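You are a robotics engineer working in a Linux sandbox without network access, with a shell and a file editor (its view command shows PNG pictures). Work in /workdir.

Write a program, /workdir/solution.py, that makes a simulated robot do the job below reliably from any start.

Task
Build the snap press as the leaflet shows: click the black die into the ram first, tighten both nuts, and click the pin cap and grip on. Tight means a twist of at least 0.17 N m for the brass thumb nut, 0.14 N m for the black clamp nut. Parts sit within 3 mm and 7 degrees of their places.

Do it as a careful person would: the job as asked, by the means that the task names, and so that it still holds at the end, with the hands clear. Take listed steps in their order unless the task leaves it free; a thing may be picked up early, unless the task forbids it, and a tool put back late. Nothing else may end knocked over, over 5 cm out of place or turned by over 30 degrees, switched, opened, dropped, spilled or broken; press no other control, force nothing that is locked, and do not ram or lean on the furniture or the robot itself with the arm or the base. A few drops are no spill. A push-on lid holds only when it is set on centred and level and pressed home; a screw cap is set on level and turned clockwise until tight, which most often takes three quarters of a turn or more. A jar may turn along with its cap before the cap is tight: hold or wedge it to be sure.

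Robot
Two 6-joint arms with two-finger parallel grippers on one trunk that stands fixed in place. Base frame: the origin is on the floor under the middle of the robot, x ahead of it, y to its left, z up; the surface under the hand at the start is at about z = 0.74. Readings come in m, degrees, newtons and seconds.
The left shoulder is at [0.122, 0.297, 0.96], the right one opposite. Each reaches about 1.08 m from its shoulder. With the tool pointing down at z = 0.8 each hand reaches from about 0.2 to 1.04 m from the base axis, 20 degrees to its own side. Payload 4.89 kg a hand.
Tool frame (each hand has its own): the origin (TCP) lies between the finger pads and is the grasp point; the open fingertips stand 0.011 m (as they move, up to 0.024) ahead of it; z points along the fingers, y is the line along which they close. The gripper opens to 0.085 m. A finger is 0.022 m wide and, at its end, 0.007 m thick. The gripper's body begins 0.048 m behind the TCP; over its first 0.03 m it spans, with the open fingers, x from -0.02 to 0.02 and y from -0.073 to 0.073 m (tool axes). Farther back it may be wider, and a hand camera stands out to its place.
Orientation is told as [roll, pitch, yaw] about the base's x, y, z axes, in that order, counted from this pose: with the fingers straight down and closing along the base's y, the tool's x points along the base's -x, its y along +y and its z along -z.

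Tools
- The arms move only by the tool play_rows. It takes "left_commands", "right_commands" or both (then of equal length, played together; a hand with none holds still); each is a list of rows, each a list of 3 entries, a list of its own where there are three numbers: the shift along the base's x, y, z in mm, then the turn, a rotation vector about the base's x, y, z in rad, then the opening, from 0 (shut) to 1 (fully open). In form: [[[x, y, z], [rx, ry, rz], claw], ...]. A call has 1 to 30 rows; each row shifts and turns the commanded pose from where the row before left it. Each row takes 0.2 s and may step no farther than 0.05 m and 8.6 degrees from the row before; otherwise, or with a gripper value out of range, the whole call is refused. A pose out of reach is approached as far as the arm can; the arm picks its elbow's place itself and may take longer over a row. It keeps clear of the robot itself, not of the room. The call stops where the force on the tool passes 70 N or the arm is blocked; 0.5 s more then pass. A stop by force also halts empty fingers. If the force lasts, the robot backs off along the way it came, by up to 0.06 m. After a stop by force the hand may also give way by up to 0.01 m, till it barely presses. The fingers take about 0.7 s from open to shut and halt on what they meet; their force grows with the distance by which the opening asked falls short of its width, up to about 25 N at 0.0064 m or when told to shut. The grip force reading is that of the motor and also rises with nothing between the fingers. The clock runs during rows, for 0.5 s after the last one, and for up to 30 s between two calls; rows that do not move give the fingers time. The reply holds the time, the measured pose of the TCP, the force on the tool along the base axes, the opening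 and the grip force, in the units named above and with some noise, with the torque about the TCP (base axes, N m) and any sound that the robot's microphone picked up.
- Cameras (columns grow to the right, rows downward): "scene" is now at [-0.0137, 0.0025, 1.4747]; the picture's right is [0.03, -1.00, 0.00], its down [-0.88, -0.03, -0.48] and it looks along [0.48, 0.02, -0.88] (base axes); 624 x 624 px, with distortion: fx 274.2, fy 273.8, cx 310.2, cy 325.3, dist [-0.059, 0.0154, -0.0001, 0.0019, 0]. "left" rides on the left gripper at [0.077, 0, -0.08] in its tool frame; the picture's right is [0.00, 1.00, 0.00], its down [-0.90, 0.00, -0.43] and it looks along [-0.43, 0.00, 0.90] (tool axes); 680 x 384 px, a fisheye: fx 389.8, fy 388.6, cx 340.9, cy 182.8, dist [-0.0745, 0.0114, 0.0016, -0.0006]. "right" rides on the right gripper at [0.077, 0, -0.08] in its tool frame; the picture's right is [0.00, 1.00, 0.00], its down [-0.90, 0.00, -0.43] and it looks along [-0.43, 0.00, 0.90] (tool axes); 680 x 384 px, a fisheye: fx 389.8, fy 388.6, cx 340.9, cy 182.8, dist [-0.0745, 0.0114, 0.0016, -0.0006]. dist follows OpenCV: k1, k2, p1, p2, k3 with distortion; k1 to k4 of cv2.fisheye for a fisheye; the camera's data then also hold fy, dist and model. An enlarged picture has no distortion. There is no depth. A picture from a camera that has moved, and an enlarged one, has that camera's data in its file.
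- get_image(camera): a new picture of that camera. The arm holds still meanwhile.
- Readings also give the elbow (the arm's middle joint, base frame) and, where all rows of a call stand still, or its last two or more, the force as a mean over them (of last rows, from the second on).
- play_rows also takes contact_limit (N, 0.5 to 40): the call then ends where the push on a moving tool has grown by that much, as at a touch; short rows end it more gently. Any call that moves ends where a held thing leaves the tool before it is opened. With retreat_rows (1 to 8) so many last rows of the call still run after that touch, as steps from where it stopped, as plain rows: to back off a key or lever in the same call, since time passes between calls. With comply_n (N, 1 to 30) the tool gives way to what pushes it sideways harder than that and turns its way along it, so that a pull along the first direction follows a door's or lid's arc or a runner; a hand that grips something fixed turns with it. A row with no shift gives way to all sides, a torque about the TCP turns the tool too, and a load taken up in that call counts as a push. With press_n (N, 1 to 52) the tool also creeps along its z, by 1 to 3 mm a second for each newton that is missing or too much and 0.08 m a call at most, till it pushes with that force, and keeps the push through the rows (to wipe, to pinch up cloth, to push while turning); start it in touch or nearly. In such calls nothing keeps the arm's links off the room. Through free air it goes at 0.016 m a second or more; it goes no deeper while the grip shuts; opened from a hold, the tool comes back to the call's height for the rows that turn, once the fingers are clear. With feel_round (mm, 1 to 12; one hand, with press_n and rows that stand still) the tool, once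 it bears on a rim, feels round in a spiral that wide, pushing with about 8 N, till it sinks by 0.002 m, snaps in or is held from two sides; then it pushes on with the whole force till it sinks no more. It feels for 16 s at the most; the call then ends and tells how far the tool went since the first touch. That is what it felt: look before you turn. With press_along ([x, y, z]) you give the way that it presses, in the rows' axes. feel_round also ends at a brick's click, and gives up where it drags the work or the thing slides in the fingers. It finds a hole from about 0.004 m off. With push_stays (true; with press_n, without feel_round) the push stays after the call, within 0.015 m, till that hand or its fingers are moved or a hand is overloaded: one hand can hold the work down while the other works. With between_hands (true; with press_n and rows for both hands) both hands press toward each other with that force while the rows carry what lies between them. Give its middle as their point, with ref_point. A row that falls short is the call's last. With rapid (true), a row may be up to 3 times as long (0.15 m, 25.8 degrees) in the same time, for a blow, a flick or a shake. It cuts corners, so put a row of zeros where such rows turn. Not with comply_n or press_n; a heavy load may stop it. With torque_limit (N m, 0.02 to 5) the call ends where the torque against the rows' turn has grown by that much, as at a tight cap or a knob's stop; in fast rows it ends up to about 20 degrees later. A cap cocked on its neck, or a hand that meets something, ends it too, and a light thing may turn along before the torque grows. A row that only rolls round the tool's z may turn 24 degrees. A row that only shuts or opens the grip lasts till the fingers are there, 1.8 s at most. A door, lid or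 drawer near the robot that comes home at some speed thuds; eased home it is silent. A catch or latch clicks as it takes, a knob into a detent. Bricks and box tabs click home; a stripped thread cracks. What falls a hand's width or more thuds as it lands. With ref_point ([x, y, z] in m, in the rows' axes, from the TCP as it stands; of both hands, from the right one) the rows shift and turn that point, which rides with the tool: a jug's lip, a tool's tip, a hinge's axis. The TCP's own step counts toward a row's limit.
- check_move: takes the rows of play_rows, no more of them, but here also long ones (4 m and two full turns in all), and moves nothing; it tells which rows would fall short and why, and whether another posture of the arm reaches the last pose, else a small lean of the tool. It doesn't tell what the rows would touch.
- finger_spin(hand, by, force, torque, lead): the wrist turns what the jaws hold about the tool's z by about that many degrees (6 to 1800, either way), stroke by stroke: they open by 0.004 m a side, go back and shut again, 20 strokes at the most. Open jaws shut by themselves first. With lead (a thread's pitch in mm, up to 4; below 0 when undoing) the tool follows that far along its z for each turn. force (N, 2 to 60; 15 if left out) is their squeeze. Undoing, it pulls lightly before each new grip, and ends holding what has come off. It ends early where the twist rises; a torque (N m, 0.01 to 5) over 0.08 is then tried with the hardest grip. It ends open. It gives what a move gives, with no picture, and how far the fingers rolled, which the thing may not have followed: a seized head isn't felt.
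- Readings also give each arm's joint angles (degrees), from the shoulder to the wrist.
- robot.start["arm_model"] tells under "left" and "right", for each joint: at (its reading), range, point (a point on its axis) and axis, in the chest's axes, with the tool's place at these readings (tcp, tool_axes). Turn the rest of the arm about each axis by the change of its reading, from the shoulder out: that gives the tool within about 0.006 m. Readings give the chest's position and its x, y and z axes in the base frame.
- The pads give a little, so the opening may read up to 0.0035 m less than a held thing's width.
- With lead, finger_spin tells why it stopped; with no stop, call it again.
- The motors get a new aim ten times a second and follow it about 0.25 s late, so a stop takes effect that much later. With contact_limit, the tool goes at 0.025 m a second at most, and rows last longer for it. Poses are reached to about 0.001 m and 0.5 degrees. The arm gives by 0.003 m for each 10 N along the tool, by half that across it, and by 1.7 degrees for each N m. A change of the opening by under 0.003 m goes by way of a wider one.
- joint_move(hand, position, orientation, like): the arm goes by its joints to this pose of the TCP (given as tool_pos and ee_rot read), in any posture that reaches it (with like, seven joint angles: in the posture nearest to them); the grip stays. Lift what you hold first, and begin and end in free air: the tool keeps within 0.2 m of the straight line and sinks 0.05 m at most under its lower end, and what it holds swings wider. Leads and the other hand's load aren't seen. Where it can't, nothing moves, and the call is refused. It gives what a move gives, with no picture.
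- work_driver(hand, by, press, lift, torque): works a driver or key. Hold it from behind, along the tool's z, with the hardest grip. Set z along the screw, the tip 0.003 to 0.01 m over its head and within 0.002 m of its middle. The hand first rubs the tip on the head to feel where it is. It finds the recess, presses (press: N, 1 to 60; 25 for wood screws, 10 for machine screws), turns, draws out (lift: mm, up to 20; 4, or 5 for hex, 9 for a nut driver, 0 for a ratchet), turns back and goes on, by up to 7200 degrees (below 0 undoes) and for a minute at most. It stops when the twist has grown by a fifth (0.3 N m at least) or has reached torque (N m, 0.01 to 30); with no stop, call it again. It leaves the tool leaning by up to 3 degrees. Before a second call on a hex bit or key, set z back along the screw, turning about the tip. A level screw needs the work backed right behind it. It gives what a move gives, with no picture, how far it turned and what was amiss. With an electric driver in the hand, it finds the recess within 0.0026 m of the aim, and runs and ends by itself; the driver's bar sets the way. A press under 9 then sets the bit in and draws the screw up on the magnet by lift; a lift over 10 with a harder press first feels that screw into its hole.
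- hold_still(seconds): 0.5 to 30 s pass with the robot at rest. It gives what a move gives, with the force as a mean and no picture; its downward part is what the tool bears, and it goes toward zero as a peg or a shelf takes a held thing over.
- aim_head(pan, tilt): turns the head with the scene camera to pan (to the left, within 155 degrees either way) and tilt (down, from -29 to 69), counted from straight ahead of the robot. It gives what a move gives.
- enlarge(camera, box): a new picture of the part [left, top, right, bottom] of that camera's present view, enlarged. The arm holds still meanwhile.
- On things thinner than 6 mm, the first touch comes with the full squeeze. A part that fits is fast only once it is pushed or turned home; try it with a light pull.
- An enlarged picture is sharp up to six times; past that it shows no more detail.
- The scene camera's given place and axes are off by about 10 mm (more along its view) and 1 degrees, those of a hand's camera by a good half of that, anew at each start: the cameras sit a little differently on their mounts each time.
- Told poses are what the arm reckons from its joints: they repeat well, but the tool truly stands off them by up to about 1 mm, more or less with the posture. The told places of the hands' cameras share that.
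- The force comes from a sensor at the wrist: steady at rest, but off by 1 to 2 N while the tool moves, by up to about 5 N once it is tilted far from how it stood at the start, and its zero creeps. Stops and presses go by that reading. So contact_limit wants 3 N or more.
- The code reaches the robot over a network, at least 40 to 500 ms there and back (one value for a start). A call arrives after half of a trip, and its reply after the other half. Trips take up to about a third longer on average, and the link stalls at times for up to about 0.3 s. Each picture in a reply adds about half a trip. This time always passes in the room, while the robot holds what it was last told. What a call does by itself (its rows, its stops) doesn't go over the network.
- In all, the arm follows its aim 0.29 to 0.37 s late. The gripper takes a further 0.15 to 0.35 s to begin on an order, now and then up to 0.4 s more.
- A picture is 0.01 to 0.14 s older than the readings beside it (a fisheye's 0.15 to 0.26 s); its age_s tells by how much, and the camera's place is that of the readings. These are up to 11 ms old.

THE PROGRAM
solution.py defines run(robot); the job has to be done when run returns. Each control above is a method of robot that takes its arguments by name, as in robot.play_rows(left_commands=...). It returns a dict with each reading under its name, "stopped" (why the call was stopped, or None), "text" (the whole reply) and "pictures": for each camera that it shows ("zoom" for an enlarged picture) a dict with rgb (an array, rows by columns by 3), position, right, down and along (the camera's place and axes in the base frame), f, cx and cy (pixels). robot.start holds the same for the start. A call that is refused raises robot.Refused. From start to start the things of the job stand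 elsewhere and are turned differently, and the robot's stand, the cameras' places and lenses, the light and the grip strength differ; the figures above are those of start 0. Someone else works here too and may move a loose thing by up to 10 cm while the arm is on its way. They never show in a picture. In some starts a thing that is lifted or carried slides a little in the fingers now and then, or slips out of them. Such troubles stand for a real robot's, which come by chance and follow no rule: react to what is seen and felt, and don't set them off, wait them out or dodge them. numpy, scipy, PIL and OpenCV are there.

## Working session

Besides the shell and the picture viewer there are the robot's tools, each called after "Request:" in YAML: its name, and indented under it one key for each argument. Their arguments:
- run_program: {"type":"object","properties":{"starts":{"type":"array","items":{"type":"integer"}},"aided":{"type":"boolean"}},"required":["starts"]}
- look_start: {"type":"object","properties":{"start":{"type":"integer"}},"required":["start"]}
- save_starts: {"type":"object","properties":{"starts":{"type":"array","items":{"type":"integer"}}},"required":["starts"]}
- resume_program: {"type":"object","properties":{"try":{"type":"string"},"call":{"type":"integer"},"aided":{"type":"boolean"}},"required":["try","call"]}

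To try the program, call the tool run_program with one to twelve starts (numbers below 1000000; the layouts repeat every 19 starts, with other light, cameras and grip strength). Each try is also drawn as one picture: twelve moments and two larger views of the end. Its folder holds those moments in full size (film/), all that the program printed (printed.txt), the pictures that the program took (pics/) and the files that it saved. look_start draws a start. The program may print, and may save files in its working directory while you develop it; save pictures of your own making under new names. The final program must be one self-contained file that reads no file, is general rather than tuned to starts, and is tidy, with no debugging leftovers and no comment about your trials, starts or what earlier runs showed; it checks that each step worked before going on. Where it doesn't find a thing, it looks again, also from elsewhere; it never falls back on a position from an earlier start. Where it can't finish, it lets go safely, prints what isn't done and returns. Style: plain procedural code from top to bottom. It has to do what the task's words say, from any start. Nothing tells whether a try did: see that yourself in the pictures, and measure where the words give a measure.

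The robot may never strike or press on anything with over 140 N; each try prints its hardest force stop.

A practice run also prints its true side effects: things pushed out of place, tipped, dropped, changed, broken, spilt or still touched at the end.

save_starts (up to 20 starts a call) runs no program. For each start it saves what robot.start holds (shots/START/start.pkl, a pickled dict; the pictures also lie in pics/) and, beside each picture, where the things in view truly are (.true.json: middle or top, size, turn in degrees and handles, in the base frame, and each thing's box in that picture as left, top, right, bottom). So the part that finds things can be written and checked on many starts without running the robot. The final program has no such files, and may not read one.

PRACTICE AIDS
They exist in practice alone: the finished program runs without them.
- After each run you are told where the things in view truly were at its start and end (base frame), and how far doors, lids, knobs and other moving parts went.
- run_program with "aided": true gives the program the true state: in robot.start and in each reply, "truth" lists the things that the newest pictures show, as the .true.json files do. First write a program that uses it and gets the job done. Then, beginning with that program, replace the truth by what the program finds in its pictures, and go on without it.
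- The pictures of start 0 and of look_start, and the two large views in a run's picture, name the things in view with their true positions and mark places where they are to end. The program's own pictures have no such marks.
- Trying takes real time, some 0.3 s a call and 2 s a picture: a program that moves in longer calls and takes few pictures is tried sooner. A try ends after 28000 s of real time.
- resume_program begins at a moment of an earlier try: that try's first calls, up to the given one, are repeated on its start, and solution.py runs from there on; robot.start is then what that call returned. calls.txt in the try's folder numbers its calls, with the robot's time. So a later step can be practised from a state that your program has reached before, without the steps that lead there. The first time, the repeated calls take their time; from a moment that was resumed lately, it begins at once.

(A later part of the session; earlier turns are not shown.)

```bash
cd /workdir; cat src/00_head.py src/10_math.py src/20_mesh.py src/25_parts.py
```

```text
"""Builds the snap press from its leaflet with two arms.

Every part is found by fitting the edges of its model to camera pictures, gripped where the hand has room, measured
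again in the fingers, put in place by feel, and looked at before the next step begins. Lengths are in mm.
"""
import re

import cv2
import numpy as np
from scipy.optimize import least_squares, linear_sum_assignment
from scipy.spatial import ConvexHull, cKDTree
from scipy.spatial.transform import Rotation

X, Y, Z = np.eye(3)
DOWN = np.diag([-1.0, 1.0, -1.0])
HANDS = ("left", "right")
SIDE = {"left": 1, "right": -1}
OTHER = {"left": "right", "right": "left"}
TABLE = 740.0
HOVER = 70.0
EDGE = 0.45
MAT = np.array([87.0, 107.0, 86.0])
S = {}


# ---------------------------------------------------------------- poses (4 x 4, in mm)

def unit(v):
    v = np.asarray(v, float)
    return v / (np.linalg.norm(v, axis=-1, keepdims=True) + 1e-12)


def turn(axis, degrees):
    return Rotation.from_rotvec(unit(axis) * np.radians(degrees)).as_matrix()


def pose(place=(0, 0, 0), axes=None):
    T = np.eye(4)
    T[:3, 3] = place
    if axes is not None:
        T[:3, :3] = axes
    return T


def inv(T):
    return pose(-T[:3, :3].T @ T[:3, 3], T[:3, :3].T)


def apply(T, points):
    return np.asarray(points, float) @ T[:3, :3].T + T[:3, 3]


def shifted(T, by):
    return pose(T[:3, 3] + by, T[:3, :3])


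def turned(T, R, about):
    return pose(about + R @ (T[:3, 3] - about), R @ T[:3, :3])


def nudged(T, step):
    """T shifted by step[:3] and turned about its own origin by the rotation vector step[3:]."""
    return pose(T[:3, 3] + step[:3], Rotation.from_rotvec(step[3:6]).as_matrix() @ T[:3, :3])


def rotvec(R):
    return Rotation.from_matrix(R).as_rotvec()


def angle(a, b):
    return np.degrees(np.arccos(np.clip(unit(a) @ unit(b), -1, 1)))


def swing(a, b):
    """The least rotation that takes direction a to direction b."""
    axis = np.cross(unit(a), unit(b))
    if np.linalg.norm(axis) < 1e-6:
        axis = np.cross(a, X if abs(unit(a)[0]) < 0.9 else Y)
    return turn(axis, angle(a, b))


def level(degrees):
    return np.array([np.cos(np.radians(degrees)), np.sin(np.radians(degrees)), 0.0])


def heading(v):
    return np.degrees(np.arctan2(v[1], v[0]))


def wrap(degrees):
    return (degrees + 180) % 360 - 180


# ---------------------------------------------------------------- shapes

def loft(loops, T=np.eye(4), closed=True):
    """A surface through a row of loops: its triangles, and points along its edges with the normals on both sides."""
    loops = apply(T, np.array(loops, float))
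    onward = np.roll(loops, -1, 1)
    a, b, c, d = loops[:-1], onward[:-1], onward[1:], loops[1:]
    normal = unit(np.cross(c - a, d - b))
    rings = (loops[1:-1], onward[1:-1], normal[:-1], normal[1:])
    seams = (a, d, np.roll(normal, 1, 1), normal)
    start, end, n1, n2 = [np.vstack([r.reshape(-1, 3), s.reshape(-1, 3)]) for r, s in zip(rings, seams)]
    length = np.linalg.norm(end - start, axis=1)
    bend = (n1 * n2).sum(1)
    count = np.where((length > 0.05) & (bend < 0.9999), (length / 1.6 + 0.83).astype(int).clip(1), 0)
    edge = np.repeat(np.arange(len(count)), count)
    share = np.concatenate([(np.arange(n) + 0.5) / n for n in count if n])[:, None]
    tri = np.vstack([np.stack(t, 2).reshape(-1, 3, 3) for t in ((a, b, c), (a, c, d))])
    area = np.linalg.norm(np.cross(tri[:, 1] - tri[:, 0], tri[:, 2] - tri[:, 0]), axis=1)
    return dict(tri=tri[(area > 1e-6) & closed], point=start[edge] * (1 - share) + end[edge] * share,
                tangent=unit(end - start)[edge], n1=n1[edge], n2=n2[edge], sharp=(bend < 0.9)[edge])


def ring(radius, z, n=28):
    a = np.arange(n) * 2 * np.pi / n
    return np.stack([radius * np.cos(a), radius * np.sin(a), np.full(n, z)], 1)


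def square(half_x, half_y, z):
    return [[half_x, -half_y, z], [half_x, half_y, z], [-half_x, half_y, z], [-half_x, -half_y, z]]


def lathe(profile, T=np.eye(4), n=28):
    return loft([ring(r, z, n) for r, z in profile], T)


def prism(outline, z0, z1, T=np.eye(4)):
    outline = np.array(outline, float)
    middle = np.tile(outline.mean(0), (len(outline), 1))
    return loft([np.c_[o, np.full(len(o), z)] for o, z in ((middle, z0), (outline, z0), (outline, z1), (middle, z1))], T)


def box(x0, x1, y0, y1, z0, z1):
    return prism([[x1, y0], [x1, y1], [x0, y1], [x0, y0]], z0, z1)


def soft_box(x0, x1, y0, y1, z0, z1, r):
    """A box whose upright and upper edges are rounded."""
    steps = np.radians([0, 22.5, 45, 67.5, 90])
    centres = np.repeat([[x1 - r, y1 - r], [x0 + r, y1 - r], [x0 + r, y0 + r], [x1 - r, y0 + r]], 5, 0)
    around = (steps + np.radians([[0], [90], [180], [270]])).ravel()
    out = np.stack([np.cos(around), np.sin(around)], 1)
    levels = [(r, z0)] + [(r * np.cos(a) + 0.01, z1 - r + r * np.sin(a)) for a in steps]
    bottom, top = (np.tile([(x0 + x1) / 2, (y0 + y1) / 2, z], (20, 1)) for z in (z0, z1))
    return loft([bottom] + [np.c_[centres + out * size, np.full(20, z)] for size, z in levels] + [top])


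def mouth(radius, place, facing):
    """The rim of a hole in a flat face: an edge to look for, with no body."""
    T = pose(np.array(place) + 0.02 * np.array(facing), swing(Z, facing))
    rim = loft([ring(radius + 0.01, 0), ring(radius, 0), ring(radius, -0.01)], T, closed=False)
    rim["n2"] = rim["n1"]
    return rim


def join(*pieces):
    return {key: np.concatenate([p[key] for p in pieces]) for key in ("tri", "point", "tangent", "n1", "n2", "sharp")}


def placed(shape, T):
    R = T[:3, :3]
    return dict(tri=apply(T, shape["tri"]), point=apply(T, shape["point"]), tangent=shape["tangent"] @ R.T,
                n1=shape["n1"] @ R.T, n2=shape["n2"] @ R.T, sharp=shape["sharp"])


def surface(shape, spacing):
    """Points all over a shape, about so far apart."""
    points = [shape["point"]]
    for a, b, c in shape["tri"]:
        n = int(max(np.linalg.norm(b - a), np.linalg.norm(c - a), np.linalg.norm(c - b)) / spacing) + 1
        u, v = np.tril_indices(n + 1)
        points.append(a + np.outer(u - v, b - a) / n + np.outer(v, c - a) / n)
    points = np.vstack(points)
    return points[np.unique(np.floor(points / spacing), axis=0, return_index=True)[1]]


def patch(x0, x1, z0, z1, y=0.0):
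    """Points of the plane halfway between the two pads over which they can bear."""
    x, z = np.meshgrid(np.linspace(x0, x1, int((x1 - x0) / 2) + 1), np.linspace(z0, z1, int(z1 - z0) + 1))
    return np.stack([x.ravel(), np.full(x.size, y), z.ravel()], 1)


def rests(hull, centre, spins):
    """The directions, in a part's own axes, that can point down while it lies still on a flat table."""
    if spins:
        radius = np.hypot(hull[:, 0], hull[:, 1])
        hull, centre = np.c_[np.r_[radius, -radius], np.tile(hull[:, 2], 2)].round(1), centre[::2]
    faces, found = ConvexHull(hull).equations, []
    normal, gap = faces[:, :-1], -faces[:, :-1] @ centre - faces[:, -1]
    for i in np.argsort(gap):
        down = np.array([abs(normal[i, 0]), 0, normal[i, 1]]) if spins else normal[i]
        if gap[i] <= gap[normal @ normal[i] > np.cos(np.radians(8))].min() and all(angle(down, d) > 12 for d in found):
            leaning = unit(normal[i] + 0.07 * unit(np.random.default_rng(0).normal(size=(60, len(centre)))))
            if ((hull - centre) @ leaning.T).max(0).min() > gap[i]:
                found.append(down)
    return found


def part(shape, colour, grams, centre, holds, spins=False):
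    """holds: (width, patch, the patch's axes) for each place where the part can be gripped; spins: it is round about its z."""
    cloud, centre, hull = surface(shape, 3.0), np.array(centre, float), shape["tri"].reshape(-1, 3)
    hull = hull[ConvexHull(hull).vertices]
    return dict(shape=shape, colour=colour, grams=grams, centre=centre, holds=holds, spins=spins, cloud=cloud, rests=rests(hull, centre, spins),
                skin=np.vstack([hull, cloud[::3]]),
                low=cloud.min(0), high=cloud.max(0), size=np.linalg.norm(cloud - centre, axis=1).max())


def turned_part(profile, colour, grams, centre, holds, *marks):
    """A round part, held across its axis as holds say (width, from, to) or, if it is short and stiff, from end to end."""
    holds, length = [(width, patch(0, 0, z0, z1), np.eye(3)) for width, z0, z1 in holds], max(z for _, z in profile)
    holds += [(length, patch(-2, 2, -2, 2, length / 2), turn(X, 90))] * (length <= 60 and colour != "steel")
    return part(join(lathe(profile), *marks), colour, grams, [0, 0, centre], holds, spins=True)


def ruling(xs, ys):
    """The white lines on the board, without their crossings."""
    steps = np.array([-15, -5, 5, 15])
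    rows = [[x, y + d, 0] for x in xs for y in np.arange(-375, 376, 50) for d in steps]
    columns = [[x + d, y, 0] for y in ys for x in np.arange(-130, 71, 50) for d in steps]
    n = len(rows) + len(columns)
    return dict(tri=np.zeros((0, 3, 3)), point=np.array(rows + columns, float), tangent=np.array([Y] * len(rows) + [X] * len(columns)),
                n1=np.tile(Z, (n, 1)), n2=np.tile(Z, (n, 1)), sharp=np.ones(n, bool), line=True)


def cradle(x, y, gap, bed, top):
    return join(box(x - gap - 4.2, x + gap + 4.2, y - 5, y + 5, 0, bed), box(x + gap, x + gap + 4.2, y - 5, y + 5, bed, top),
                box(x - gap - 4.2, x - gap, y - 5, y + 5, bed, top))


# The press's own axes: from the middle of the frame's foot, x towards the column, y to the left, z up.
UPRIGHT = pose(axes=turn(X, 90))
CHEEK = [[38 + 13 * np.cos(a), 81 + 13 * np.sin(a)] for a in np.linspace(0, np.pi, 13)] + [[25, 35], [51, 35]]
RAM = [(0, 0), (12.1, 0), (13, 0.9), (13, 10), (8, 10), (8, 70.6), (7, 72)]
FRAME = join(soft_box(-85, 85, -60, 60, 0, 15, 3), soft_box(30, 70, -20, 20, 15, 75, 3),
             lathe([(17, 15), (18, 15), (16, 30), (6.4, 30), (5.4, 29), (5.4, 16), (0, 16)], pose([-50, 0, 0])),
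             lathe([(2.95, 14), (2.95, 26), (2, 28), (0, 28)], pose([-7, 42, 0]), 16),
             lathe([(2.95, 14), (2.95, 30), (2, 32), (0, 32)], pose([-7, -42, 0]), 16),
             loft([square(*s) for s in ((11, 11, 74), (11, 11, 75), (11, 11, 105), (9, 9, 109), (0, 0, 109))], pose([50, 0, 0])),
             lathe([(4, 108), (4, 120), (3, 121), (0, 121)], pose([50, 0, 0]), 16))
BOARD = box(-170, 110, -430, 430, -9, 0)
FITTINGS = join(box(-125, -95, 134, 230, 0, 14), mouth(4.6, [-110, 214.6, 14], Z), mouth(5.8, [-110, 149.4, 14], Z),
                cradle(-30, -185, 4.6, 14, 19), cradle(-30, -222, 10.6, 8, 19),
                cradle(70, -135, 6.7, 14, 21), cradle(70, -215, 6.7, 14, 21))
GRID = ruling([-155.1, -105.1, -55.1, -5.1, 45.0, 95.5], [-401.3, -350.6, -300.1, -250.1, -200.9, -150.5, -100.2, -49.9, -0.7,
                                                        49.5, 99.7, 150.1, 198.9, 249.4, 299.8, 350.4, 399.7])
PARTS = {
    "frame": part(FRAME, "blue", 3000, [0, 0, 15], []),
    "black die": turned_part([(0, 0), (2.8, 0), (3.7, 1), (3.7, 9), (7.5, 9), (7.5, 23.5), (6, 25), (0, 25)],
                             "black", 25, 15.5, [(15, 9, 23.5)]),
    "ram": turned_part(RAM + [(5, 72), (4, 71), (4, 62), (0, 62)], "steel", 135, 29, [(26, 1, 10), (16, 10, 70)]),
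    "ram with die": turned_part(RAM + [(7.5, 72), (7.5, 86.5), (6, 88), (0, 88)], "steel", 160, 37, [(26, 1, 10), (16, 10, 70)]),
    "brass die": turned_part([(0, 0), (4.1, 0), (5.1, 1), (5.1, 12), (11, 12), (11, 23), (10, 24), (0, 24)],
                             "brass", 45, 15.9, [(22, 12, 23)], mouth(7.5, [0, 0, 24], Z), mouth(5.5, [0, 0, 24], Z)),
    "edge guide": part(join(box(-19, 19, -55, 55, 0, 4.7), box(-23.6, -19, -22, 22, 0, 28),
                            *[mouth(3.6, [0, y, z], up) for y in (-42, 42) for z, up in ((4.7, Z), (0, -Z))]),
                       "steel", 190, [-4.8, 0, 5], [(44, patch(-23.3, -19.3, 6, 28), np.eye(3))]),
    "thumb nut": turned_part([(3.35, 0), (7.5, 0), (7.5, 6), (11.85, 6), (11.85, 16), (10.85, 17), (3.35, 17), (3.35, 0)],
                             "brass", 45, 10.1, [(24, 6, 16)]),
    "head": part(join(lathe([(8.4, 0), (17, 0), (17, 35), (9.4, 35), (8.4, 34), (8.4, 0)]), soft_box(9, 83, -13.6, 13.6, 0, 35, 2),
                      loft([square(*s) for s in ((11.5, 11.5, 0), (20, 20, 0), (20, 20, 35), (11.5, 11.5, 35), (11.5, 11.5, 0))],
                           pose([100, 0, 0])),
                      prism(CHEEK, 6.6, 13.6, UPRIGHT), prism(CHEEK, -13.6, -6.6, UPRIGHT),
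                      *[mouth(5.3, [38, side * y, 81], side * way) for side in (-1, 1) for y, way in ((13.6, Y), (6.6, -Y))]),
                 "blue", 450, [51, 0, 23], [(27.2, patch(26, 50, 50, 90), np.eye(3))]),
    "clamp nut": turned_part([(4.4, 0), (12, 0), (12, 5), (15.8, 5), (15.8, 16), (14.8, 17), (4.4, 17), (4.4, 0)],
                             "black", 20, 9.5, [(32, 5, 16)]),
    "spring": turned_part([(9.5, 0.6), (11.7, 0.6), (11.7, 26.8), (9.5, 26.8), (9.5, 0.6)], "steel", 15, 13.7, [(23.4, 1, 26)]),
    "lever": part(join(prism([[-11, -3.8], [-6.8, -8], [124, -8], [124, 8], [-6.8, 8], [-11, 3.8]], -6, 6, UPRIGHT),
                       lathe([(5, 123), (5, 153), (4, 155), (0, 155)], pose(axes=swing(Z, X)), 20),
                       mouth(5.2, [0, 6, 0], Y), mouth(5.2, [0, -6, 0], -Y)),
                  "steel", 220, [65, 0, 0], [(12, patch(30, 122, -8, 8), np.eye(3)), (16, patch(30, 122, -6, 6), turn(X, 90))]),
    "pin": turned_part([(0, 0), (2.3, 0), (4, 3), (4, 38), (10, 38), (10, 53), (9, 54), (0, 54)],
                       "steel", 55, 38.6, [(20, 38, 53), (8, 3, 38)]),
    "cap": turned_part([(0, 11), (4.2, 11), (4.2, 1), (5.2, 0), (10, 0), (10, 15), (8, 17), (0, 17)], "brass", 6, 8.8, [(20, 0, 15)]),
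    "grip": turned_part([(0, 30), (5.2, 30), (5.2, 1), (6.2, 0), (12, 0), (12, 58), (10, 60), (0, 60)], "red", 30, 31, [(24, 0, 58)]),
}
CRADLED = {"lever": pose([70, -110, 22], turn(Z, -90)), "pin": pose([-30, -176, 18], swing(Z, -Y))}
CLAMPED = pose([-49.3, 0, 73.3], turn(Y, -1))  # The head hangs a little on its column.
HINGED = pose([38, 0, 81], turn(Z, 180) @ turn(Y, 1.4))
EITHER_WAY_UP = {"spring": pose([0, 0, 27.4], turn(X, 180)), "lever": pose(axes=turn(X, 180))}
# For each part: what it sits on and, in that thing's axes, its pose there, the way in, how many mm before its seat it
# enters, and the middle and half the size of the region to look at.
CHEEKS = [38, 0, 72], 26
SEATS = {
    "black die": ("ram", pose([0, 0, 63]), -Z, 9, ([0, 0, 42], 36)),
    "brass die": ("frame", pose([-50, 0, 18]), -Z, 12, ([-50, 0, 25], 22)),
    "edge guide": ("frame", pose([-7, 0, 15]), -Z, 17, ([-25, 0, 15], 62)),
    "thumb nut": ("frame", pose([-7, -42, 21]), -Z, 11, ([-7, -42, 20], 24)),
    "head": ("frame", pose([-50, 0, 75]), -Z, 46, ([50, 0, 85], 40)),
    "clamp nut": ("frame", pose([50, 0, 110]), -Z, 11, ([50, 0, 115], 14)),
    "spring": ("head", pose([0, 0, 34.5]), -Z, 1, ([6, 0, 35], 26)),
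    "ram with die": ("head", pose([0, 0, 72.7], turn(X, 180)), -Z, 78, ([12, 0, 40], 34)),
    "lever": ("head", pose([38, 0, 85], turn(Z, 180)), X, 24, CHEEKS),
    "pin": ("head", pose([38, 24.2, 81], swing(Z, -Y)), Y, 38, CHEEKS),
    "cap": ("head", pose([38, 14.2, 81], swing(Z, Y)), -Y, 11, CHEEKS),
    "grip": ("lever", pose([125, 0, 0], swing(Z, X)), -X, 30, ([125, 0, 0], 32)),
}
LEAFLET = prism([[0, 0], [193, 0], [97, 265]], -210, 210, UPRIGHT)
STAND = box(100, 148, -450, 450, TABLE, 815)
```

```bash
cd /workdir; cat src/30_vision.py src/50_survey.py
```

```text
# ---------------------------------------------------------------- cameras and edges

def project(view, points):
    q = (np.asarray(points, float) - view["T"][:3, 3]) @ view["T"][:3, :3]
    depth = np.maximum(q[..., 2], 1e-3)
    x, y = q[..., 0] / depth, q[..., 1] / depth
    k = view["dist"]
    if view["model"] == "fisheye":
        r = np.hypot(x, y) + 1e-12
        t = np.arctan(r)
        s = t * (1 + k[0] * t ** 2 + k[1] * t ** 4 + k[2] * t ** 6 + k[3] * t ** 8) / r
        x, y = x * s, y * s
    elif view["model"] == "radial":
        r2 = np.minimum(x * x + y * y, 4)
        s = 1 + k[0] * r2 + k[1] * r2 ** 2 + k[4] * r2 ** 3
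        x, y = x * s + 2 * k[2] * x * y + k[3] * (r2 + 2 * x * x), y * s + k[2] * (r2 + 2 * y * y) + 2 * k[3] * x * y
    uv = np.stack([view["f"] * x + view["cx"], view["fy"] * y + view["cy"]], -1)
    return np.where(q[..., 2:] > 1, uv, -1e4).clip(-1e4, 1e4)


def spot_at(view, uv, height):
    """The point at that height that shows at the pixel uv of an enlarged picture."""
    ray = view["T"][:3, :3] @ [(uv[0] - view["cx"]) / view["f"], (uv[1] - view["cy"]) / view["fy"], 1]
    return view["T"][:3, 3] + ray * (height - view["T"][2, 3]) / min(ray[2], -0.05)


def pixels_per_mm(view, point):
    ray = unit(point - view["T"][:3, 3])
    side = unit(np.cross(ray, view["T"][:3, 1]))
    return np.sqrt(abs(np.linalg.det(project(view, point + np.array([side, np.cross(ray, side)])) - project(view, point))))


def inside(view, uv, margin=0):
    h, w = view["rgb"].shape[:2]
    return (uv[..., 0] >= margin) & (uv[..., 0] <= w - 1 - margin) & (uv[..., 1] >= margin) & (uv[..., 1] <= h - 1 - margin)


def sample(image, uv):
    uv = uv.astype(np.float32)
    return cv2.remap(image, uv[..., 0], uv[..., 1], cv2.INTER_LINEAR, borderMode=cv2.BORDER_REPLICATE)


def hidden(points, eye, tri):
    """Which of the points lie behind any of the triangles, seen from the eye."""
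    a, b, c = tri[:, 0] - eye, tri[:, 1] - eye, tri[:, 2] - eye
    normal = np.cross(b - a, c - a)
    reach = (normal * a).sum(1)
    front = reach < 0
    a, b, c, normal, reach = a[front], b[front], c[front], normal[front], reach[front]
    far = np.linalg.norm(points - eye, axis=1)
    ray = (points - eye) / far[:, None]
    hit = (ray @ np.cross(a, b).T < 0) & (ray @ np.cross(b, c).T < 0) & (ray @ np.cross(c, a).T < 0)
    return (hit & ((ray @ normal.T) * (far[:, None] - 0.7) < reach)).any(1)


def outline(shape, T, view, screens=None, most=260, rough=False):
    """Indices of the shape's edge points that show in the view; screens are triangles of things in the way."""
    eye = apply(inv(T), view["T"][:3, 3])
    ray = unit(eye - shape["point"])
    f1, f2 = (ray * shape["n1"]).sum(1), (ray * shape["n2"]).sum(1)
    index = np.flatnonzero(((f1 > 0) != (f2 > 0)) | (shape["sharp"] & (f1 > 0.02)))
    index = index[np.abs((ray[index] * shape["tangent"][index]).sum(1)) < 0.97]
    index = index[inside(view, project(view, apply(T, shape["point"][index])), 4)]
    if len(index) > most:
        index = index[np.linspace(0, len(index) - 1, most).astype(int)]
    if not rough:
        index = index[~hidden(shape["point"][index], eye, shape["tri"])]
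    if screens is not None and len(screens):
        index = index[~hidden(apply(T, shape["point"][index]), view["T"][:3, 3], screens)]
    return index


def across(shape, T, view, index):
    """Where edge points fall in the view, the direction across the edge there, and the pixels to a mm."""
    points = apply(T, shape["point"][index])
    uv = project(view, points)
    along = project(view, points + 0.1 * shape["tangent"][index] @ T[:3, :3].T) - uv
    return uv, unit(along)[:, ::-1] * [-1, 1], np.percentile(np.linalg.norm(along, axis=1), 75) * 10


def silhouette(view, shape, T):
    mask = np.zeros(view["rgb"].shape[:2], np.uint8)
    for triangle in project(view, apply(T, shape["tri"])):
        if triangle.min() > -9e3:
            cv2.fillConvexPoly(mask, np.rint(triangle * 8).astype(np.int32), 1, shift=3)
    return mask


def softened(view, halvings):
    """The view's picture, evened in contrast, blurred and halved so many times."""
    levels = view["soft"]
    if not levels:
        levels.append(cv2.GaussianBlur(np.sqrt(view["rgb"].astype(np.float32) + 8), (0, 0), 0.9))
    while len(levels) <= halvings:
        levels.append(cv2.pyrDown(levels[-1]))
    return levels[halvings]


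def edginess(view, uv, normal, offsets, blur, line=False):
    """How strong an edge (or a bright line) of the right direction is, at the offsets across each point."""
    halvings = int(np.clip(np.log2(max(blur, 1) * 1.33), 0, 3))
    at = (uv[:, None] + offsets[None, :, None] * normal[:, None]) / 2 ** halvings
    tangent = normal[:, ::-1] * [-1, 1]
    read = lambda i, j: sample(softened(view, halvings), at + (i * normal + j * tangent)[:, None])
    if line:
        left, middle, right = ((read(i, -1.5) + read(i, 0) + read(i, 1.5)).sum(2) for i in (-2.2, 0, 2.2))
        return 0.3 * np.maximum(2 * middle - left - right - 0.6 * abs(left - right), 0)
    a, b, c, d = (read(i, j) for i in (0.8, -0.8) for j in (0.8, -0.8))
    return 0.8 * np.maximum(np.linalg.norm(a + b - c - d, axis=2) - np.linalg.norm(a - b + c - d, axis=2), 0)


def match(view, uv, normal, reach, scale, line):
    """For each point the best edge within about reach mm across it: its offset in pixels and a weight."""
    reach = max(reach * scale, 1.1)
    step = 0.6 if line else max(0.5, reach / 10)
    offsets = np.arange(-int(1.5 * reach / step + 2), int(1.5 * reach / step + 2) + 1) * step
    e = edginess(view, uv, normal, offsets, scale / 2.5 if line else reach / 6, line)
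    mid = e[:, 1:-1]
    worth = ((mid > e[:, :-2]) & (mid >= e[:, 2:])) * mid ** 2 / (mid ** 2 + EDGE ** 2)
    best = (worth * np.sqrt(np.sqrt(mid)) * np.exp(-0.8 * (offsets[1:-1] / reach) ** 2)).argmax(1)
    rows = np.arange(len(uv))
    low, top, high = e[rows, best], e[rows, best + 1], e[rows, best + 2]
    fine = np.clip(0.5 * (low - high) / np.minimum(low - 2 * top + high, -1e-6), -0.5, 0.5)
    return offsets[best + 1] + fine * step, worth[rows, best]


def adjust(staged, spread, reaches, x=None, most=260):
    """The numbers x, likely within their spreads, that lay the edges of staged(x) on those in the pictures.

    staged(x) is a list of (view, shape, pose, screens). The edges are sought within each reach in turn.
    """
    spread = np.array(spread, float)
    x = np.zeros(len(spread)) if x is None else x
    for reach in reaches:
        probes = [staged(x + 1e-3 * e) for e in np.diag(spread)]
        slopes, gaps, weights = [np.zeros((0, len(x)))], [[]], [[]]
        for k, (view, shape, T, screens) in enumerate(staged(x)):
            index = outline(shape, T, view, screens, most)
            if len(index) > 3:
                uv, normal, scale = across(shape, T, view, index)
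                gap, weight = match(view, uv, normal, reach, scale, "line" in shape)
                moved = np.array([project(p[k][0], apply(p[k][2], shape["point"][index])) for p in probes])
                slopes.append(((moved - uv) * normal).sum(2).T * 1e3 / scale)
                gaps.append(gap / scale)
                weights.append(weight)
        J, gap, weight = np.vstack(slopes), np.concatenate(gaps), np.concatenate(weights) / max(0.5, reach / 2) ** 2
        step = np.zeros(len(x))
        for width in (1, 0.7, 0.5, 0.4, 0.4):
            w = weight / (1 + ((gap - J @ step) / (width * reach)) ** 2) ** 2
            step = np.linalg.solve(J.T @ (J * w[:, None]) + np.eye(len(x)), J.T @ (w * gap) - x / spread)
        x = x + step * spread
    return x


def support(view, shape, T, screens=None, within=0.3):
    """For each edge point in sight, from 0 to 1, how surely the picture shows an edge there."""
    index = outline(shape, T, view, screens, 400)
    if len(index) < 4:
        return np.zeros(1)
    uv, normal, scale = across(shape, T, view, index)
    gap, weight = match(view, uv, normal, 2 * within, scale, "line" in shape)
    return weight * np.exp(-0.5 * (gap / max(within * scale, 0.7)) ** 2)


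def plan_view(views, low, high, scale):
    """One picture, straight down from the camera that took the views, of a rectangle in the press's axes."""
    P, eye = S["press"], apply(inv(S["press"]), views[0]["T"][:3, 3])
    y, x = np.meshgrid(np.arange(high[1], low[1], -1 / scale), np.arange(high[0], low[0], -1 / scale))
    ground = apply(P, np.stack([x, y, 0 * x], -1))
    rgb, best = np.zeros(x.shape + (3,), np.uint8), np.full(x.shape, -1.0)
    for view in views:
        uv = project(view, ground)
        worth = np.where(inside(view, uv, 1), np.minimum(uv, np.array(view["rgb"].shape[1::-1]) - uv).min(2) * view["f"] ** 2, -2)
        rgb[worth > best] = sample(view["rgb"], uv)[worth > best]
        best = np.maximum(best, worth)
    return dict(camera=views[0]["camera"], rgb=rgb, soft=[], model=None, dist=None, T=P @ pose(eye, np.array([-Y, -X, -Z]).T),
                f=scale * eye[2], fy=scale * eye[2], cx=scale * (high[1] - eye[1]), cy=scale * (high[0] - eye[0]))


def cropped(view, uv, half, zoom):
    """The square of the view within half pixels of uv, scaled by zoom."""
    size, corner = int(2 * half * zoom) + 1, np.asarray(uv) - half
    rgb = cv2.getRectSubPix(view["rgb"], (2 * int(half) + 9,) * 2, (float(uv[0]), float(uv[1])))
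    rgb = cv2.GaussianBlur(rgb, (0, 0), 0.4 / zoom) if zoom < 0.8 else rgb
    start = (int(half) + 4 - half) * zoom
    rgb = cv2.warpAffine(rgb, np.array([[zoom, 0, -start], [0, zoom, -start]]), (size, size))
    return dict(view, rgb=rgb, soft=[], f=view["f"] * zoom, fy=view["fy"] * zoom,
                cx=(view["cx"] - corner[0]) * zoom, cy=(view["cy"] - corner[1]) * zoom)


def hue(view, colour):
    """From 0 to 1 for each pixel, how much it has the colour of that name; the green of the board sets the white."""
    rgb = cv2.GaussianBlur(view["rgb"].astype(np.float32), (0, 0), 0.8) * (MAT / S["mat"][view["camera"]]).astype(np.float32)
    r, g, b = np.moveaxis(np.log(rgb + 6), 2, 0)
    red, blue, light = r - g, b - g, g - np.log(MAT[1] + 6)
    ramp = lambda v, low, high: ((v - low) / (high - low)).clip(0, 1)
    neutral = ramp(blue, -0.19, -0.11) * ramp(blue, 0.16, 0.09) * ramp(red, -0.16, -0.09) * ramp(red, 0.2, 0.12)
    if colour == "ground":
        return ramp(blue, -0.55, -0.45) * ramp(blue, -0.08, -0.15) * ramp(abs(red), 0.4, 0.32) * ramp(light, -1.1, -0.8)
    if colour == "steel":
        return neutral * ramp(light, -1.1, -0.8)
    if colour == "black":
        return np.maximum(neutral * ramp(light, -0.2, -0.45), ramp(light, -0.9, -1.2) * ramp(abs(blue), 0.5, 0.35) * ramp(blue, 0.25, 0.1) * ramp(red, 0.5, 0.3))
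    if colour == "blue":
        return ramp(blue, 0.05, 0.16) * ramp(red, -0.05, -0.2)
    if colour == "red":
        return ramp(red, 0.5, 0.8)
    return ramp(blue, -0.47, -0.65) * ramp(red, 0.8, 0.6)


def scan(view, shape, colour, points, poses, middle, size, window):
    """For each pose, how well the shape fits at best when it is slid in the picture by up to window mm, and that slide."""
    scale = pixels_per_mm(view, middle)
    zoom = min(26 / size / scale, 1.5)
    small = cropped(view, project(view, middle), (1.6 * size + window) * scale + 4, zoom)
    picture = np.sqrt(small["rgb"].astype(np.float32) + 8)
    du, dv = (cv2.Sobel(picture, -1, *d) / 4 for d in ((1, 0), (0, 1)))
    e = np.array([np.linalg.norm(du * np.cos(a) + dv * np.sin(a), axis=2) for a in np.arange(8) * np.pi / 8])
    e = np.maximum(e - np.roll(e, 4, 0), 0) ** 2
    maps = [cv2.GaussianBlur(cv2.dilate(m / (m + 0.5), np.ones((3, 3))), (0, 0), 0.7) for m in e] + [hue(small, colour)]
    maps, side = np.array(maps, np.float32).ravel(), len(picture)
    steps = np.arange(-int(window * scale * zoom / 2), int(window * scale * zoom / 2) + 1) * 2
    slides = np.stack(np.meshgrid(steps, steps), -1).reshape(-1, 2)
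    found = []
    for T in poses:
        index = outline(shape, T, small, most=90, rough=True)
        if len(index) > 5:
            uv, normal, _ = across(shape, T, small, index)
            way = np.rint(np.arctan2(normal[:, 1], normal[:, 0]) * 8 / np.pi).astype(int) % 8
            body = np.unique(np.rint(project(small, apply(T, points)) / 5).astype(int) @ [5, 5 * side]) + 8 * side ** 2
            edge, body = (maps.take(at[:, None] + slides @ [1, side], mode="clip") for at in (np.rint(uv).astype(int) @ [1, side] + way * side ** 2, body))
            score = edge.mean(0) + (0.15 if colour == "steel" else 0.5) * (body - 0.5).sum(0) / np.sqrt(50 * len(body))
            found.append((score.max(), T, slides[score.argmax()] / zoom))
    return sorted(found, key=lambda f: -f[0])


# ---------------------------------------------------------------- where the board and the cameras really are

def tint(view, points):
    """The middling colour at those of the points that the view takes in."""
    uv = project(view, points)
    return np.median(sample(view["rgb"], uv[inside(view, uv)][None])[0], axis=0)


def mat_points():
    x, y = np.meshgrid(np.arange(-160, 101, 17), np.arange(-420, 421, 17))
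    return apply(S["press"], np.stack([x, y, 0 * x], -1)[abs(y) > 75])


def fixtures(view, P, lines=True):
    things = np.vstack([FRAME["tri"], FITTINGS["tri"]])
    return [(view, FRAME, P, None), (view, FITTINGS, P, apply(P, FRAME["tri"])),
            (view, GRID if lines else BOARD, P, apply(P, things))]


def refixed(view, fix):
    return dict(view, T=view["told"] @ fix)


def find_board(view):
    """The rough pose of the press, from the green of its board."""
    best, start = (-np.inf, None), S["press"]
    for yaw in range(-30, 31, 2):
        P = pose(start[:3, 3], turn(Z, yaw))
        x, y = np.meshgrid(np.arange(-500, 501, 5.0), np.arange(-850, 851, 5.0))
        r, g, b = np.moveaxis(np.log(sample(view["rgb"], project(view, apply(P, np.stack([x, y, 0 * x], -1)))) + 6.0), 2, 0)
        green = (g - r).clip(-0.3, 0.45)
        inner, outer = cv2.blur(green, (57, 173)), cv2.blur(green, (65, 181))
        score = (inner - (outer * 65 * 181 - inner * 57 * 173) / (65 * 181 - 57 * 173))[86:-86, 28:-28]
        at = np.unravel_index(score.argmax(), score.shape)
        if score[at] > best[0]:
            best = score[at], P @ pose([x[86:, 28:][at] + 30, y[86:, 28:][at], 0])
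    if best[0] < 0.1:
        raise RuntimeError("the kit's board is not in sight")
    return best[1]


def align_scene(views, reaches, lines):
    """Corrects the scene camera's pose by the board and the frame; returns the corrected views."""
    fix, aim = S["fix"]["scene"], pose(apply(inv(views[0]["told"] @ S["fix"]["scene"]), S["press"][:3, 3]))
    fixed = lambda x: fix @ nudged(aim, x) @ inv(aim)
    x = adjust(lambda x: [item for view in views for item in fixtures(refixed(view, fixed(x)), S["press"], lines)],
               [15, 15, 20, 0.03, 0.03, 0.03], reaches)
    S["fix"]["scene"] = fixed(x)
    return [refixed(view, fixed(x)) for view in views]


def find_leaflet(view):
    """The pose of the leaflet that stands behind the board, from its white face; None if none shows."""
    P = S["press"]
    paper = (hue(view, "steel") > 0.3) | (view["rgb"].min(2) > 235)
    paper = cv2.morphologyEx(paper.astype(np.uint8), cv2.MORPH_OPEN, np.ones((3, 3)))
    paper = cv2.morphologyEx(paper, cv2.MORPH_CLOSE, np.ones((25, 25))).astype(np.float32)
    y, up = np.meshgrid(np.arange(-250, 251, 10.0) + 5, np.arange(-35, 100, 10.0))
    face = np.stack([up * np.where(up > 0, 97 / 265, 1), y, up.clip(0)], -1).reshape(-1, 3)
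    sign = np.where((abs(y) < 210) & (up > 0), 1.0, -1.0).ravel()
    guesses = [P @ pose([x, side, -9], turn(Z, yaw)) for x in range(115, 260, 8) for side in range(-200, 201, 10) for yaw in range(-24, 25, 3)]
    scores = np.array([(sample(paper, project(view, apply(T, face))[None])[0] - 0.5) @ sign / len(sign) for T in guesses])
    if scores.max() < 0.2:
        return None
    moved = lambda x: nudged(guesses[scores.argmax()], [x[0], x[1], 0, 0, 0, x[2]] * np.ones(6))
    return moved(adjust(lambda x: [(view, LEAFLET, moved(x), apply(P, FRAME["tri"]))], [8, 8, 0.05], (6, 4, 2)))


def move_world(P):
    """Takes P as the press's pose, and everything that was found beside the press along with it."""
    change = P @ inv(S["press"])
    told = S["lens"]["scene"]["told"]
    S["fix"]["scene"] = inv(told) @ change @ told @ S["fix"]["scene"]
    S.update(press=P, at={name: change @ T for name, T in S["at"].items()}, leaflets=[change @ T for T in S["leaflets"]])


def align_hands(views, board_known):
    """Finds how the hands' cameras sit on their mounts, and where the press stands, from views of the frame and the board's lines."""
    P, centre, fix = S["press"], apply(S["press"], [0, 0, 15]), dict(S["fix"])
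    press = lambda x: nudged(P, np.r_[x[:3], 0, 0, x[3]])
    fixes = lambda x: {hand: nudged(fix[hand], x[4 + 6 * i:10 + 6 * i]) for i, hand in enumerate(HANDS)}
    spread = np.array(([0.3, 0.3, 0.3, 0.001] if board_known else [20, 20, 5, 0.03]) + [5, 5, 12, 0.012, 0.012, 0.012] * 2)
    seen = []
    for view in views:
        if inside(view, project(view, centre), 40):
            _, _, slide = scan(view, FRAME, "blue", S["fixed"][np.abs(S["fixed"][:, 1]) < 61], [P], centre, 60, 55)[0]
            seen.append((view, project(view, centre) + slide))
    misses = lambda x: np.concatenate([x / spread] + [
        (project(refixed(view, fixes(x)[view["camera"]]), apply(press(x), [0, 0, 15])) - uv) / 3 for view, uv in seen])
    x = least_squares(misses, np.zeros(16), x_scale=spread, loss="soft_l1").x
    for reaches, lines in (((10, 7, 5), False), ((5, 3, 2, 1.5, 1, 1), True)):
        staged = lambda x: [item for view in views for item in fixtures(refixed(view, fixes(x)[view["camera"]]), press(x), lines)]
        x = adjust(staged, spread, reaches, x, 400)
    move_world(press(x))
    S["fix"].update(fixes(x))
    return min(np.concatenate([support(*item, 0.6) for item in fixtures(refixed(view, S["fix"][view["camera"]]), S["press"])[::2]]).mean()
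               for view in views)
```

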